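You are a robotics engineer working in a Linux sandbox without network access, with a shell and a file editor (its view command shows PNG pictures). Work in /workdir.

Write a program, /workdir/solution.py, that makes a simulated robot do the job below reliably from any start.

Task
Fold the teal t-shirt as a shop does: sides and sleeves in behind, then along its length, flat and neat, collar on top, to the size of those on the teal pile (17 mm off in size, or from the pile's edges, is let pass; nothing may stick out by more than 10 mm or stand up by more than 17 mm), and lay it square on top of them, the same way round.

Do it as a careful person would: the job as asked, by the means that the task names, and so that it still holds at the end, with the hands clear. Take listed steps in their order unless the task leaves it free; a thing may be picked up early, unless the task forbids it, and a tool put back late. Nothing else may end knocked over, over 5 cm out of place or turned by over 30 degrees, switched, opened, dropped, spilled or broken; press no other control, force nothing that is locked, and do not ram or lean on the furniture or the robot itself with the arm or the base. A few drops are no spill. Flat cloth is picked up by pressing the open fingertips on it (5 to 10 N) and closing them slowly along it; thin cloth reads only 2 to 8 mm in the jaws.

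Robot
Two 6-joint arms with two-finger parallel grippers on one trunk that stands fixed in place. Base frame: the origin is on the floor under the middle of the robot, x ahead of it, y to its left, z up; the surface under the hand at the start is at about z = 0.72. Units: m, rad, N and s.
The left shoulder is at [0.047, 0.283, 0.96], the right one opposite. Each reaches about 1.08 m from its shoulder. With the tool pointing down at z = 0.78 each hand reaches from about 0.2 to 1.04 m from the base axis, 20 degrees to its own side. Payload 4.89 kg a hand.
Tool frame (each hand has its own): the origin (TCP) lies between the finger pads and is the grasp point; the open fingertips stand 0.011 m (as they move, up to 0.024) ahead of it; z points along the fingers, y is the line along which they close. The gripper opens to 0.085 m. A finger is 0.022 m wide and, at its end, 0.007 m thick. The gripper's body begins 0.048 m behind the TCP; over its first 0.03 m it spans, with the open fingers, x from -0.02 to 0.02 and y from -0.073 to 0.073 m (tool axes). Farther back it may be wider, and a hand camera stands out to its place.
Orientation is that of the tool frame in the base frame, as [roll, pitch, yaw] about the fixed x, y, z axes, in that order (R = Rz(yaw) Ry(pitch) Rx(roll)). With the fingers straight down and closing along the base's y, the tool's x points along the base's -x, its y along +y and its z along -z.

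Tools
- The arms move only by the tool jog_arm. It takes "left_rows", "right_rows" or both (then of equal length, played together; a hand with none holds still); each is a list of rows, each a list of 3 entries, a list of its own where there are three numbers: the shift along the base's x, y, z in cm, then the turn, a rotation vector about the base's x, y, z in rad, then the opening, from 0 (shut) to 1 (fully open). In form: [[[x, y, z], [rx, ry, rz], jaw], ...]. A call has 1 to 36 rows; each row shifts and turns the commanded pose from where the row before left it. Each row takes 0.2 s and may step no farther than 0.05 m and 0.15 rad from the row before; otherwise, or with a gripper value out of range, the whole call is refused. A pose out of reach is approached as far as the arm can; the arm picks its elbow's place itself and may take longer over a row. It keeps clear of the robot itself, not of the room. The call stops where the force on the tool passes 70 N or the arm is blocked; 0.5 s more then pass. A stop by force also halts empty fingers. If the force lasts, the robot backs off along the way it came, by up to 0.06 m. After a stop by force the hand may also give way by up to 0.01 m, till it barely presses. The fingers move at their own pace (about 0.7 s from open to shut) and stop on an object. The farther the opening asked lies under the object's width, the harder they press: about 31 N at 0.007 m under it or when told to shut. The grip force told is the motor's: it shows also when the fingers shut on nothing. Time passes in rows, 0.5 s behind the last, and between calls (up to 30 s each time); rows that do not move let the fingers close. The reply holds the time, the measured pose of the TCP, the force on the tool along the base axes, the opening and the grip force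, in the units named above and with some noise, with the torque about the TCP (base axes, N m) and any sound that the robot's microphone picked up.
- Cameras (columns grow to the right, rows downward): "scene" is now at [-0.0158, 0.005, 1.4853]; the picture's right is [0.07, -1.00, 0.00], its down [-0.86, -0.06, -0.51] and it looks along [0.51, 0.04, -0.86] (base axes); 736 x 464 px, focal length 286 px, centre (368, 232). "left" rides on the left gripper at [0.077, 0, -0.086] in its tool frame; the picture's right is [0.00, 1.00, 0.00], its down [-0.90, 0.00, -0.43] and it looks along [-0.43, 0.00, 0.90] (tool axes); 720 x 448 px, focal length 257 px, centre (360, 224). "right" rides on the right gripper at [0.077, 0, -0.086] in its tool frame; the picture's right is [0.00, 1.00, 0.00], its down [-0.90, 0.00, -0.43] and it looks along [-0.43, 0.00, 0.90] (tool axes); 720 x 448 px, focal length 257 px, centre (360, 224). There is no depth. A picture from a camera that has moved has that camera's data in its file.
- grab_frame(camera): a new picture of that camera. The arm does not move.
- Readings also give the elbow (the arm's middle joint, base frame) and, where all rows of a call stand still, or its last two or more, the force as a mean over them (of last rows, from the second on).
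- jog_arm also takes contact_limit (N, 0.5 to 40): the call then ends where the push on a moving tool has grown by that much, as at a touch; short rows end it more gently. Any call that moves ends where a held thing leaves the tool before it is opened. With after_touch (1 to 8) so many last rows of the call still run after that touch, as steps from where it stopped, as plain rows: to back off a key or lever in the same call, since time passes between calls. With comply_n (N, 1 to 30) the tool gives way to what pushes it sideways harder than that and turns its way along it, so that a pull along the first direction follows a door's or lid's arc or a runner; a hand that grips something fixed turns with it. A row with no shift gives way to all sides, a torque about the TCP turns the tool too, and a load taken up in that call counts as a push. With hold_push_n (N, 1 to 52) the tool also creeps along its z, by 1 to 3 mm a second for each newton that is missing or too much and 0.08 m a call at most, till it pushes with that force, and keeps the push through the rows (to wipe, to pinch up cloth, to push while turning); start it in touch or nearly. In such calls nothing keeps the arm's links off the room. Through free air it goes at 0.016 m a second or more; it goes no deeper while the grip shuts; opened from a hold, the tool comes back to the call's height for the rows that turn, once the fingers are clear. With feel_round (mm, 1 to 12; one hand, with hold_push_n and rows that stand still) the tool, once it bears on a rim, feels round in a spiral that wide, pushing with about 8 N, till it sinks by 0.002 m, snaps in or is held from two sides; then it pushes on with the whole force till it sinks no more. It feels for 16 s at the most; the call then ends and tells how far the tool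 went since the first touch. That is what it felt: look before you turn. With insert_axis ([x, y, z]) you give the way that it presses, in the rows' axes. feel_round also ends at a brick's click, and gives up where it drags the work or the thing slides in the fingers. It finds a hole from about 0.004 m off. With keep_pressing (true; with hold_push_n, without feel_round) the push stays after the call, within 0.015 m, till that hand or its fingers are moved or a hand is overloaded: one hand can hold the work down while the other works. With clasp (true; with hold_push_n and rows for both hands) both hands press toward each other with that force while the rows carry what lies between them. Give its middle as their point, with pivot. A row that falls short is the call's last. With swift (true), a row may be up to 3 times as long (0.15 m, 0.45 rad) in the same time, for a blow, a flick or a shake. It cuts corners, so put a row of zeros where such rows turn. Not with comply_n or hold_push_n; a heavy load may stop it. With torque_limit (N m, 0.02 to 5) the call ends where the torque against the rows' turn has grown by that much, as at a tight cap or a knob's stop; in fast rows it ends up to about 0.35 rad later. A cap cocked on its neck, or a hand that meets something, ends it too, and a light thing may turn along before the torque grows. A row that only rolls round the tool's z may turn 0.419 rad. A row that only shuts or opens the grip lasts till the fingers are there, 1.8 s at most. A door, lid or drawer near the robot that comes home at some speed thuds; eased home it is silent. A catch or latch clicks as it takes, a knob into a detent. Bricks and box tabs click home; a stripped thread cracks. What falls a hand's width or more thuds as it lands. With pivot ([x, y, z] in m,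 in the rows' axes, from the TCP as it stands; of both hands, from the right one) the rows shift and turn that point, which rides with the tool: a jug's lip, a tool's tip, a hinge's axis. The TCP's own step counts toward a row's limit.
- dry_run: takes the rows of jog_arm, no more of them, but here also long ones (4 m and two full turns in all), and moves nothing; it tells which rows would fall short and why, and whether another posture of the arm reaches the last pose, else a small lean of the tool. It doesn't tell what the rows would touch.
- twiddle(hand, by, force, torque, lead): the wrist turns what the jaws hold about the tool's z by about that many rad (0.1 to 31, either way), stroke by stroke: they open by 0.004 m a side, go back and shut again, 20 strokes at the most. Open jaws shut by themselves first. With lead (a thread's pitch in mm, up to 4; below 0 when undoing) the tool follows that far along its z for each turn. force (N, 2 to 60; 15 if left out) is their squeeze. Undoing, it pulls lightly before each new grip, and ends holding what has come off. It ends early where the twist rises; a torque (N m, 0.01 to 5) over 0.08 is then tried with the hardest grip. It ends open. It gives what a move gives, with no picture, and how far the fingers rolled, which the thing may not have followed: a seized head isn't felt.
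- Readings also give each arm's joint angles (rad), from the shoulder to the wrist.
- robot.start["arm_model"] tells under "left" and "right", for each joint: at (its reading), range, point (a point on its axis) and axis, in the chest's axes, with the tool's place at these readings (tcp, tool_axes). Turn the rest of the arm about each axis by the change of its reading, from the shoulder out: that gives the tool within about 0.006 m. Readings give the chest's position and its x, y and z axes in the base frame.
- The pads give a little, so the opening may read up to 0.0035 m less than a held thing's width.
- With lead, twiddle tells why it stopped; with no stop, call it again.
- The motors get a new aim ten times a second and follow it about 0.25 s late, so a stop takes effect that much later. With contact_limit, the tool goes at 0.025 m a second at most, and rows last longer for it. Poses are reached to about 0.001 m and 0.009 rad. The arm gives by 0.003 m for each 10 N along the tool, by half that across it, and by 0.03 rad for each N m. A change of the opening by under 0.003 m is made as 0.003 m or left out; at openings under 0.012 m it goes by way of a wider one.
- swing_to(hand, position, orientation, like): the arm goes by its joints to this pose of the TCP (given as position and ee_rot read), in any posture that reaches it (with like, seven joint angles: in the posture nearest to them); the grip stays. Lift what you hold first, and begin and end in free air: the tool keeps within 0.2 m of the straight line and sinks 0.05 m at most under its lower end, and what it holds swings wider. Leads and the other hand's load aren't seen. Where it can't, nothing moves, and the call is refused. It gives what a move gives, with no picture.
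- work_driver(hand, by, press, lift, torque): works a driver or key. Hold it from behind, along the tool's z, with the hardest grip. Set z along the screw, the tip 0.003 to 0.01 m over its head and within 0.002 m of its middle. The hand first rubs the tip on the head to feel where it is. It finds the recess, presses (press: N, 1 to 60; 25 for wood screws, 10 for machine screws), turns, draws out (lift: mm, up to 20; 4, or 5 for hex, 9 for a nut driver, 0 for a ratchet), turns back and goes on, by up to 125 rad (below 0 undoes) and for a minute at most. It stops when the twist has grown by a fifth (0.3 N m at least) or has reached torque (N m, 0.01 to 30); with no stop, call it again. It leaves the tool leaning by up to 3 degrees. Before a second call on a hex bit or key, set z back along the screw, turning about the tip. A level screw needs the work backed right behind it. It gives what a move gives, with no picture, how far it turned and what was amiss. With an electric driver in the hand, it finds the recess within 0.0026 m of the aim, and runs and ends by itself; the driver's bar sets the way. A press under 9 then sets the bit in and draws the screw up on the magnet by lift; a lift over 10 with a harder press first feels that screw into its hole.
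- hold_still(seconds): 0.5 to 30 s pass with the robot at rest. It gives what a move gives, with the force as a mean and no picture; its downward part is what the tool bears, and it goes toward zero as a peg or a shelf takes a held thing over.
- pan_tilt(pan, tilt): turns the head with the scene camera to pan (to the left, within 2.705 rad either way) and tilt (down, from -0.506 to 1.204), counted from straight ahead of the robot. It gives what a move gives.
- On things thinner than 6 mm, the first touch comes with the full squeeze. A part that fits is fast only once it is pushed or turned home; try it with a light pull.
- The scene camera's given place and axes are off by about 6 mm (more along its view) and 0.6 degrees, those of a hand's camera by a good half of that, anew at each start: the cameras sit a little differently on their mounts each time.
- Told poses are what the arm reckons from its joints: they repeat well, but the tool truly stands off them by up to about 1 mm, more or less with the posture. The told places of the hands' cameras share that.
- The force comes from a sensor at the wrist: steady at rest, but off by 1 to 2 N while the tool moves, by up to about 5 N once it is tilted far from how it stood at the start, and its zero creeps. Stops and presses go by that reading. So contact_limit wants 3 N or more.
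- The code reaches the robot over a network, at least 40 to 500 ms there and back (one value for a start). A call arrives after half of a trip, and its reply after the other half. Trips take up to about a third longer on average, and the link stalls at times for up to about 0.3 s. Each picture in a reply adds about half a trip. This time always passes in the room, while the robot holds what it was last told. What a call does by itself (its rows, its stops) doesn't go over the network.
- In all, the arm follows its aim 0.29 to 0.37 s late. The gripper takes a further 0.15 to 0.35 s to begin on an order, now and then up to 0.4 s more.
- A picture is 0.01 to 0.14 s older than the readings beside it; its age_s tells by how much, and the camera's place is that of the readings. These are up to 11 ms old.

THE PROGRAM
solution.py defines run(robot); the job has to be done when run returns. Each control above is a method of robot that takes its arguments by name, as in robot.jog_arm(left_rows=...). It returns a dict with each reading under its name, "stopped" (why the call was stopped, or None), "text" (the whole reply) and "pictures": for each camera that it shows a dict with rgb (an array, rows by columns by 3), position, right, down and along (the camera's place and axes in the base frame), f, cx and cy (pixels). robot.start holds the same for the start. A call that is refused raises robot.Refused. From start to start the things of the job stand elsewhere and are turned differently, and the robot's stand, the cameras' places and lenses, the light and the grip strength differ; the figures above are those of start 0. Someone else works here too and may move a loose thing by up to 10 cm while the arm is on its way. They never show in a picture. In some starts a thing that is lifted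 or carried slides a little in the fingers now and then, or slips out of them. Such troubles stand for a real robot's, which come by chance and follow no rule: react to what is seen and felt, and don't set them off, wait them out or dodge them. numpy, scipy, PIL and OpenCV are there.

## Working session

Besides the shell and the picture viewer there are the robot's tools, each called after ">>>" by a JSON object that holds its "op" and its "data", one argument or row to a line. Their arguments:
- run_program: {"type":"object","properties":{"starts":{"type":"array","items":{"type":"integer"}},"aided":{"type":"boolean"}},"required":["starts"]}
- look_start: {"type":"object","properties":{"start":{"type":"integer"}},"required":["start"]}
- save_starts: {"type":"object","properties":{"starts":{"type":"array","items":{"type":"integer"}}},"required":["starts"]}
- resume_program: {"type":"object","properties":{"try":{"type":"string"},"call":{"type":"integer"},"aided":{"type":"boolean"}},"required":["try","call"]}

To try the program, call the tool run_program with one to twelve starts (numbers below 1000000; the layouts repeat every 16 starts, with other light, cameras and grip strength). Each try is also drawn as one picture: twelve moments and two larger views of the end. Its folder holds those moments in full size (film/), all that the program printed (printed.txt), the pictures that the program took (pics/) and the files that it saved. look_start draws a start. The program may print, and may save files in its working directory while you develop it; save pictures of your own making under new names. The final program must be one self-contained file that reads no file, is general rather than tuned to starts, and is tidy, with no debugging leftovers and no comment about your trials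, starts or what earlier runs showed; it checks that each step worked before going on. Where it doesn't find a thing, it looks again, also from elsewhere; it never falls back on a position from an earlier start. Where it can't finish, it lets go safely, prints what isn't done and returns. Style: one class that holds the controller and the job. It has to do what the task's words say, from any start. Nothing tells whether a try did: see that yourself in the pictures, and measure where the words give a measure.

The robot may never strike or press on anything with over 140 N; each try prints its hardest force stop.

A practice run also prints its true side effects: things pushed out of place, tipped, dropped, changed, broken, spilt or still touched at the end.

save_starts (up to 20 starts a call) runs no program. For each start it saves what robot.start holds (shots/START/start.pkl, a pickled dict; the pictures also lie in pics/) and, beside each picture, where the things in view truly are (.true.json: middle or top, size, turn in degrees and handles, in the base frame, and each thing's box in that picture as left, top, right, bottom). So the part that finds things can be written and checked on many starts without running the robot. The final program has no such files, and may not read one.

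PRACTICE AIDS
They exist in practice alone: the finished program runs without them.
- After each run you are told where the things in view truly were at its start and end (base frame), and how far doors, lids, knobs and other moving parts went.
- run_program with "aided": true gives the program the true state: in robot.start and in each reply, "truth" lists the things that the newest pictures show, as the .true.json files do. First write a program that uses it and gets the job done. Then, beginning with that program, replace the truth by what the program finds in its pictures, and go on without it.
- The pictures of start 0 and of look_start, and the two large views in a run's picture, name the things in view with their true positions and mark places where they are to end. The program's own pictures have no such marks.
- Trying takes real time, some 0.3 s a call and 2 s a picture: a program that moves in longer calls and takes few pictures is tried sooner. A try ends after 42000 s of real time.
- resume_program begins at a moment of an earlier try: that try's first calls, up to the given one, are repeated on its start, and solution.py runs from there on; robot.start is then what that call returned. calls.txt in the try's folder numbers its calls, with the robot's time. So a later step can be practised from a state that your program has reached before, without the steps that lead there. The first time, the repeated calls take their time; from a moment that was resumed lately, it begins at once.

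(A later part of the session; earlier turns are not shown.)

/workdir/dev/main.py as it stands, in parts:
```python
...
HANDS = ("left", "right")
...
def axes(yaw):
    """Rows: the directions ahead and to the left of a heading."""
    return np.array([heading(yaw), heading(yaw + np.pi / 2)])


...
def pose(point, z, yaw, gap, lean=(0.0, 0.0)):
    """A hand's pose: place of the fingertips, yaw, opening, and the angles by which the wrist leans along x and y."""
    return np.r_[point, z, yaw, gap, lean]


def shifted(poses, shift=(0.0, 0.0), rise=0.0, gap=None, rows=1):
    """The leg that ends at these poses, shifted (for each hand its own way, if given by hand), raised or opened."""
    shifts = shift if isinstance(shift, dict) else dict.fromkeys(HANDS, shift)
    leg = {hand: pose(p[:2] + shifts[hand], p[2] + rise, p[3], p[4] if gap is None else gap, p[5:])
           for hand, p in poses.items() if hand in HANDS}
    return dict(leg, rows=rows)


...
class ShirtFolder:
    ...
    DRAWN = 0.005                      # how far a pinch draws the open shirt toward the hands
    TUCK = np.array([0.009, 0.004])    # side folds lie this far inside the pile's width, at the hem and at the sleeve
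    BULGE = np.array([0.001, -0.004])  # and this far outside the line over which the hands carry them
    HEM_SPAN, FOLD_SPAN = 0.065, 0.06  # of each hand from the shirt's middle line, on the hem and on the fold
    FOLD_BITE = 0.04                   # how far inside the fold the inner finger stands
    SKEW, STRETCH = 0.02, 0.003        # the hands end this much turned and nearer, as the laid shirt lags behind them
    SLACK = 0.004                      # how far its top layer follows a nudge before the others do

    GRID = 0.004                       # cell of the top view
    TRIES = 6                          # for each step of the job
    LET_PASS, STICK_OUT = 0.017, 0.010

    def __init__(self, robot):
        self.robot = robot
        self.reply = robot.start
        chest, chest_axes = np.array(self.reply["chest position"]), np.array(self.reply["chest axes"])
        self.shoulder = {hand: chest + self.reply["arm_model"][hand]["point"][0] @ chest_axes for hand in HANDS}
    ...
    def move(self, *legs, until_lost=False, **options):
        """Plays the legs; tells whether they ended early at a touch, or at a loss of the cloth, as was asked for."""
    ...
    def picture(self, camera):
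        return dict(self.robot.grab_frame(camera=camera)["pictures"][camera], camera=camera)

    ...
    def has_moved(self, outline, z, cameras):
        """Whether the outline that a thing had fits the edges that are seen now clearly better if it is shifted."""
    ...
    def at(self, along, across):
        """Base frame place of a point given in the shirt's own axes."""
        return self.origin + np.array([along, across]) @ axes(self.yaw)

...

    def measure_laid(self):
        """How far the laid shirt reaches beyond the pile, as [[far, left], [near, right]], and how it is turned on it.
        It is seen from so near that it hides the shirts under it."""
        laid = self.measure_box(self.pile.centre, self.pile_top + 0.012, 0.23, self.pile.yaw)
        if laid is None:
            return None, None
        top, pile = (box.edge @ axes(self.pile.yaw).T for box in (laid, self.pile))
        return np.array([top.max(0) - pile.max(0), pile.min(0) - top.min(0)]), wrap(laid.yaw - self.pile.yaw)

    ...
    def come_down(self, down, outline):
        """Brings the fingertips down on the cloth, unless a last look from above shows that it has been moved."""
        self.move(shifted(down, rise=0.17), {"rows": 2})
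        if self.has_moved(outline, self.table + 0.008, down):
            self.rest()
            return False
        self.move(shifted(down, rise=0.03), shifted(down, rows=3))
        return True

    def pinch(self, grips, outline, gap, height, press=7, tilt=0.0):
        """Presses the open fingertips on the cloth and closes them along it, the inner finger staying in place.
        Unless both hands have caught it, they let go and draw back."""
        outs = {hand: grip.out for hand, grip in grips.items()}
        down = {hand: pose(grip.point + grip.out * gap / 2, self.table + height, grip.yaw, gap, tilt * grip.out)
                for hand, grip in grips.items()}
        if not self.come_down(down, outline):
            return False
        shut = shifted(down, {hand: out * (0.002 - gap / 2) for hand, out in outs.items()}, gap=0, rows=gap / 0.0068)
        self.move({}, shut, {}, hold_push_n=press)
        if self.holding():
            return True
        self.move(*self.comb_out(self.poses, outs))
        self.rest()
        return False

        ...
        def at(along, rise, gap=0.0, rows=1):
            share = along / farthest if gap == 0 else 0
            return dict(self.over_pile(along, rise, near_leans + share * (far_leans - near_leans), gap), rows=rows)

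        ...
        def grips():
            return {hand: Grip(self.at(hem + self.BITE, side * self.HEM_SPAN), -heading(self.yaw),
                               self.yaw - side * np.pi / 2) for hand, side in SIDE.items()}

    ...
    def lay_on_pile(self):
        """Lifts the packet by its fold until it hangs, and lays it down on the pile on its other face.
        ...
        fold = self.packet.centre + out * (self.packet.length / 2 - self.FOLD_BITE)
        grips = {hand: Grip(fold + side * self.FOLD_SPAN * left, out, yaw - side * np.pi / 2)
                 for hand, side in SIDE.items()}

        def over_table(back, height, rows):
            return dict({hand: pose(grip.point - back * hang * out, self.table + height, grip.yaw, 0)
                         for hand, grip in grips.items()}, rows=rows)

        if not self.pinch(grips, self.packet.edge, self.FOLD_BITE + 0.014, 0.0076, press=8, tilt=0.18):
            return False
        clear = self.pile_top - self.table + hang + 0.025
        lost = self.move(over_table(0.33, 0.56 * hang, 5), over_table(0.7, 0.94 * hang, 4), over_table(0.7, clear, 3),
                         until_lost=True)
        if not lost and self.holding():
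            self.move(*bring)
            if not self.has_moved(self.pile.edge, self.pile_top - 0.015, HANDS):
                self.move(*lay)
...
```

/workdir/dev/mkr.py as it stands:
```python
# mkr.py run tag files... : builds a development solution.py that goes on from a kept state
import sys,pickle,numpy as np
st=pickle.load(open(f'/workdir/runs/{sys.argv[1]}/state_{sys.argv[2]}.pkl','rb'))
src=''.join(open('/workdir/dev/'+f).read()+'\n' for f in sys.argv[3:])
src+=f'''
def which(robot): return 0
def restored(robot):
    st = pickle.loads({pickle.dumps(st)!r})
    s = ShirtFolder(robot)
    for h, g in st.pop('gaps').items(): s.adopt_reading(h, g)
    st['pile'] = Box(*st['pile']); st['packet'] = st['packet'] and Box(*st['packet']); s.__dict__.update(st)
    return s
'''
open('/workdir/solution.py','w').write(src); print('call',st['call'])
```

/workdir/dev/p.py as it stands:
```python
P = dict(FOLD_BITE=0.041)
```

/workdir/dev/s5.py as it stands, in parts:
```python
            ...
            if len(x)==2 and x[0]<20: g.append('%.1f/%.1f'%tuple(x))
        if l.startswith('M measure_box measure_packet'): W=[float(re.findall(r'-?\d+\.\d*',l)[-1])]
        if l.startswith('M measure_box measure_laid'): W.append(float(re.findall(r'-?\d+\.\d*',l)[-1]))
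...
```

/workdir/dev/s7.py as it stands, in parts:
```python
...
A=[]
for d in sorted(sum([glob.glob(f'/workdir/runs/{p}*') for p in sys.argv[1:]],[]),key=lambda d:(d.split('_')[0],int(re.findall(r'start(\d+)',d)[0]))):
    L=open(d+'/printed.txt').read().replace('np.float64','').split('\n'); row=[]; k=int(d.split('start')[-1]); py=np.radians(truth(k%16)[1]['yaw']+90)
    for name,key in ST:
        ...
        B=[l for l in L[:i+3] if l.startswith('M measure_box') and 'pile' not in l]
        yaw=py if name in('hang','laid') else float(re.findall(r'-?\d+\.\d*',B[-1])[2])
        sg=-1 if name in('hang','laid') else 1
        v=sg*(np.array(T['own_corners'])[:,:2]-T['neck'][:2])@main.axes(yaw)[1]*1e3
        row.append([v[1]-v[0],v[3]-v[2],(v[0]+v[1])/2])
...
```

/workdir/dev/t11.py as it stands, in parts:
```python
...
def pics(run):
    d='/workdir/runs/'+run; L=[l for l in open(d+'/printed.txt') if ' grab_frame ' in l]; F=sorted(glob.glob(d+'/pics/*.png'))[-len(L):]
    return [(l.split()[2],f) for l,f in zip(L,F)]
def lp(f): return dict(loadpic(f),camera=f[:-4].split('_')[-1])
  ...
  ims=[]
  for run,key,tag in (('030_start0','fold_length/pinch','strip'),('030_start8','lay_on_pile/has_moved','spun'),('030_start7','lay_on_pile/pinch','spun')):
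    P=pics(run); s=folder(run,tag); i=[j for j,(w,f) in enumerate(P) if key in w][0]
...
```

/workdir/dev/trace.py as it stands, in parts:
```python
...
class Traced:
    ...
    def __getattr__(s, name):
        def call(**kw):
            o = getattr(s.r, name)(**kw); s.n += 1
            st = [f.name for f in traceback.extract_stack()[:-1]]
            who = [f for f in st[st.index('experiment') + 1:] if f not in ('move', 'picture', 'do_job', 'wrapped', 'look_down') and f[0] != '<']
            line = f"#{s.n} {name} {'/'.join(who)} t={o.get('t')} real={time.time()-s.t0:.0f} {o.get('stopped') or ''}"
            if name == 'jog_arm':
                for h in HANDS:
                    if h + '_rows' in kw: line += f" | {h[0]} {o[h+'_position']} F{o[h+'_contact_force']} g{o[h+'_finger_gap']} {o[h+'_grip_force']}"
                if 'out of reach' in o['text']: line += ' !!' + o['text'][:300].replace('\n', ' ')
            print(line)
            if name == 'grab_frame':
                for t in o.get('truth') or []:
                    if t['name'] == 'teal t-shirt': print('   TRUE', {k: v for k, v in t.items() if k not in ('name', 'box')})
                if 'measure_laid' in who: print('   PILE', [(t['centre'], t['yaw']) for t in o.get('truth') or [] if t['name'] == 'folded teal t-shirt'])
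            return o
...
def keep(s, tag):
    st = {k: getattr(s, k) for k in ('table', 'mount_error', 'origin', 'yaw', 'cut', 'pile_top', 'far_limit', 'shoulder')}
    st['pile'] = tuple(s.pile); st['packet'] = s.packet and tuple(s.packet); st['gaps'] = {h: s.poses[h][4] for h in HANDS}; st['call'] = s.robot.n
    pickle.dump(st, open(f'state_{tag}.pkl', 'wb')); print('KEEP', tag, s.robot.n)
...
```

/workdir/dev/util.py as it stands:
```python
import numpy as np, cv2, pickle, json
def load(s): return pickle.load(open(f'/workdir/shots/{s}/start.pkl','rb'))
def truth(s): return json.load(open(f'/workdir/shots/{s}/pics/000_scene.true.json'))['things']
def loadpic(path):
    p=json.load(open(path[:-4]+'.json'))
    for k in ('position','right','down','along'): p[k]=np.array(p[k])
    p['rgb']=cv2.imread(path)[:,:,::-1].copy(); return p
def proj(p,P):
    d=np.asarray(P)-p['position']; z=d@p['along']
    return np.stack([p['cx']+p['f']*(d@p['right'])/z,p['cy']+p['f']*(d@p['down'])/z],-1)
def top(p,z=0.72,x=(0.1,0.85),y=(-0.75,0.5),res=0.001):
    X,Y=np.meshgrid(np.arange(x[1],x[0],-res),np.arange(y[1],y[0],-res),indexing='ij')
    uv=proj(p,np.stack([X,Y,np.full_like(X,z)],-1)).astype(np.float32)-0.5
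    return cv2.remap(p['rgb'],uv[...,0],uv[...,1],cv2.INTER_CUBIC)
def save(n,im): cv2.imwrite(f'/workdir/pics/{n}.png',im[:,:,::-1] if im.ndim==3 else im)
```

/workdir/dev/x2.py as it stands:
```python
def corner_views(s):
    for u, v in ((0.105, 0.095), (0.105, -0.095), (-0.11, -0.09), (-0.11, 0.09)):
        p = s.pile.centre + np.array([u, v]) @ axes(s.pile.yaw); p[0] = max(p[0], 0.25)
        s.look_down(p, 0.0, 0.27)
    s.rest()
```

```bash
cd /workdir/dev; cp main.py main_v7.py; cat > s8.py <<'E'
# how far the neck reaches beyond the hem, and the splay, before the lift, hanging and laid
from t11 import *
import ast
A=[]
for d in sorted(sum([glob.glob(f'/workdir/runs/{p}*') for p in sys.argv[1:]],[]),key=lambda d:(d.split('_')[0],int(re.findall(r'start(\d+)',d)[0]))):
    L=open(d+'/printed.txt').read().replace('np.float64','').split('\n'); k=int(d.split('start')[-1]); py=np.radians(truth(k%16)[1]['yaw']+90); r=[]
    for key in ('lay_on_pile/pinch','lay_on_pile/has_moved','measure_laid'):
        I=[i for i,l in enumerate(L) if ' grab_frame ' in l and key in l and 'TRUE' in L[i+1]]
        if not I: r.append([np.nan]*3); continue
        T=ast.literal_eval(L[I[0]+1].split('TRUE ')[1]); c=np.array(T['own_corners']); v=(T['neck']-c[:2].mean(0))*1e3
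        B=[l for l in L[:I[0]] if l.startswith('M measure_box measure_packet')]
        a=main.axes(float(re.findall(r'-?\d+\.\d*',B[-1])[2]) if 'pinch' in key else py)
        r.append([-v[2] if 'e/has' in key else v[:2]@a[0], v[:2]@a[1]*(-1 if 'pinch' in key else 1),np.linalg.norm(c[0]-c[1])*1e3])
    r=np.array(r); A.append(r); print('%-7s'%d.split('/')[-1].replace('_start',' '),' | '.join(' '.join('%4.0f'%x for x in r[:,j]) for j in range(3)),'z%.0f'%(T['top_z']*1e3),L[0][4:].replace("'",'') if d>'/workdir/runs/041' else '')
for f in (np.nanmedian,np.nanstd): print(' '*7,' | '.join(' '.join('%4.0f'%x for x in f(A,axis=0)[:,j]) for j in range(3)))
E
python3 s8.py 038 039 040
python3 - <<'E'
s=open('main.py').read()
def rep(a,b,n=1):
    global s
    assert s.count(a)==n,(a,s.count(a))
    s=s.replace(a,b)
rep("press=7, tilt=0.0):","press=7, tilt=0.0, last_tilt=None):")
rep("""        shut = shifted(down, {hand: out * (0.002 - gap / 2) for hand, out in outs.items()}, gap=0, rows=gap / 0.0068)
        self.move({}, shut, {}, hold_push_n=press)
""","""        closing = [at(0.002, 0, tilt, rows=gap / 0.0068)]
        if last_tilt:
            closing = [at(0.009, 0.018, tilt, rows=(gap - 0.018) / 0.0068), {"rows": 2},
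                       at(0.007, 0.018, last_tilt, 0.002), at(0.005, 0, last_tilt, 0.001, rows=3), {}]
        self.move({}, *closing, {}, hold_push_n=press)
""")
rep("""        outs = {hand: grip.out for hand, grip in grips.items()}
        down = {hand: pose(grip.point + grip.out * gap / 2, self.table + height, grip.yaw, gap, tilt * grip.out)
                for hand, grip in grips.items()}
""","""        def at(outward, opening, lean, rise=0.0, rows=1):
            return dict({hand: pose(grip.point + outward * grip.out, self.table + height + rise, grip.yaw, opening,
                                    lean * grip.out) for hand, grip in grips.items()}, rows=rows)

        outs = {hand: grip.out for hand, grip in grips.items()}
        down = at(gap / 2, gap, tilt)
""")
rep("if self.has_moved(outline, self.table + 0.008, down):","if self.has_moved(outline, self.table + 0.008, [hand for hand in HANDS if hand in down]):")
rep("press=8, tilt=0.18):","press=8, tilt=0.18, last_tilt=self.LAST_TILT):")
rep("    GRID = 0.004 ","    LAST_TILT = 0.6\n    GRID = 0.004 ")
open('main.py','w').write(s)
E
cat > r4.py <<'E'
def experiment(robot, k):
    s = restored(robot); s.__dict__.update(P); print('PAR', P); keep(s, 'survey'); print(s.far_limit)
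    pinch = s.pinch
    def p(*a, **k):
        r = pinch(*a, **k); s.picture('left'); s.picture('right'); return r
    s.pinch = p
    s.lay_on_pile(); print(s.measure_laid()); corner_views(s)
E
sed -i "s/'wrapped', 'look_down')/'wrapped', 'look_down', 'p')/" trace.py
echo "P = dict(LAST_TILT=0.6)" > p.py; cd ..; python3 dev/mkr.py 036_start6 spun main.py trace.py x2.py r4.py p.py
```

```text
038 6     -8    0   11 |    3   -3   -4 |   53   77   89 z797 
039 6     -8    2   10 |    3  -10  -20 |   53   89   98 z793 
040 3     -3   -6    7 |    1    4   -3 |   38   74   92 z793 
040 4      3   10   22 |    2    5    6 |   45   65   72 z793 
040 5     -2   -0    7 |   23   11    7 |   75   71   76 z793 
040 6      2   12   20 |    9  -13  -18 |   65   86   92 z795 
040 7     -1   -1   13 |   15   10   10 |   57   68   74 z794 
040 9      9   21   32 |   -1    2    5 |   45   69   79 z798 
040 10     3    6   14 |    4   11   17 |   37   45   56 z791 
040 12     5    6   19 |    2   10   16 |   32   61   69 z793 
040 13     3    9   20 |   -3   -7   -6 |   43   84   81 z792 
040 15   -10   -9   17 |   -9    9   -2 |   64   58   68 z792 
040 23    -1    3   12 |    9    6    1 |   53   82   94 z794 
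040 39     1    7   17 |   -1   -0   -5 |   35   41   49 z792 
           0    4   15 |    3    4   -1 |   49   70   78
           5    8    7 |    8    8   11 |   12   14   14
call 96
```

>>> {"op": "resume_program", "data": {
  "try": "036_start6",
  "call": 96,
  "aided": true
}}

```text
start 6: the program ran to its end; ended at 267 s after 30 calls; force stops 0; side effects: none; picture: runs/043_start6/film.png
truly, at the start (base frame, m): teal t-shirt middle [0.472, 0.02, 0.722], its own corners (two of the hem, then the upper outer ends) [[0.217, -0.107, 0.722], [0.27, 0.222, 0.722], [0.626, 0.25, 0.723], [0.545, -0.248, 0.723]], the middle of its top edge [0.672, -0.013, 0.722], 100% lying open; folded teal t-shirt middle [0.394, -0.455, 0.751], turned -86.0 degrees; folded teal t-shirt middle [0.396, -0.461, 0.73], turned -88.0 degrees
truly, at the end (base frame, m): teal t-shirt middle [0.383, -0.453, 0.774], its own corners (two of the hem, then the upper outer ends) [[0.487, -0.396, 0.767], [0.48, -0.485, 0.778], [0.423, -0.397, 0.781], [0.425, -0.503, 0.772]], the middle of its top edge [0.494, -0.442, 0.767], 27% lying open; folded teal t-shirt middle [0.394, -0.455, 0.751], turned -86.0 degrees; folded teal t-shirt middle [0.396, -0.461, 0.73], turned -88.0 degrees
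```

```bash
cd /workdir/dev; cp main_v7.py ../solution.py; python3 s8.py 043; python3 s5.py 043; grep "lay_on_pile" ../runs/043_start6/printed.txt | grep jog | tail -6 | cut -c1-220; python3 tv2.py 043 1 0.0006; python3 - <<'E'
from t11 import *
P=[f for w,f in pics('043_start6') if w in('lay_on_pile','lay_on_pile/has_moved')]
r=[cv2.resize(lp(f)['rgb'][130:363,200:520],None,fx=1,fy=1) for f in P]
t=cv2.imread('/workdir/pics/t.png')[:466,:,::-1]
save('m',np.hstack([np.vstack([np.hstack(r[:2]),np.hstack(r[2:])]),t]))
E
```

```text
043 6     -8   -4   10 |    3    0   -2 |   53   78   90 z793 {LAST_TILT: 0.6}
          -8   -4   10 |    3    0   -2 |   53   78   90
           0    0    0 |    0    0    0 |    0    0    0
043 6 8.0/8.0 6.6/7.7 6.6/7.7 6.6/7.3 w [174 188] hem 52,-36 cuffs 56,-50 neck 101,6 z793 {LAST_TILT: 0.6}
#10 jog_arm lay_on_pile/pinch t=227.6 real=113  | l [0.5628, 0.0687, 0.7459] F[-0.9, -2.7, 10.7] g0.008 22.7 | r [0.5585, -0.0505, 0.746] F[1.8, -0.1, 9.4] g0.008 22.2
#13 jog_arm lay_on_pile t=231.6 real=173  | l [0.4109, 0.0783, 1.0023] F[-0.4, -0.2, 0.0] g0.0066 22.9 | r [0.4038, -0.0415, 1.0024] F[-0.8, 1.1, 0.4] g0.0077 20.1
#14 jog_arm lay_on_pile t=235.9 real=264  | l [0.5024, -0.3836, 0.9978] F[0.3, 1.4, -2.0] g0.0066 22.8 | r [0.5137, -0.5026, 0.9983] F[-0.7, 1.8, -1.6] g0.0077 19.7
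#17 jog_arm lay_on_pile t=241.5 real=391  | l [0.3223, -0.4008, 0.7998] F[1.0, -0.6, 8.3] g0.0066 22.8 | r [0.3304, -0.5215, 0.799] F[-0.3, -0.1, 5.1] g0.0073 19.6
#18 jog_arm lay_on_pile t=246.2 real=435  | l [0.3894, -0.3015, 0.9066] F[-1.0, -0.9, 1.2] g0.0347 0.1 | r [0.398, -0.5033, 0.9055] F[-0.7, -0.5, 1.0] g0.0353 0.1
#19 jog_arm lay_on_pile/rest t=250.7 real=438  | l [0.4795, 0.3614, 1.0111] F[-0.5, 0.2, 1.0] g0.0829 0.0 | r [0.4797, -0.3588, 1.0116] F[-0.6, 0.7, 1.0] g0.0851 0.0
043_start6 far 115 near 116 sides far 100/98 mid 92/96 near 82/91
```

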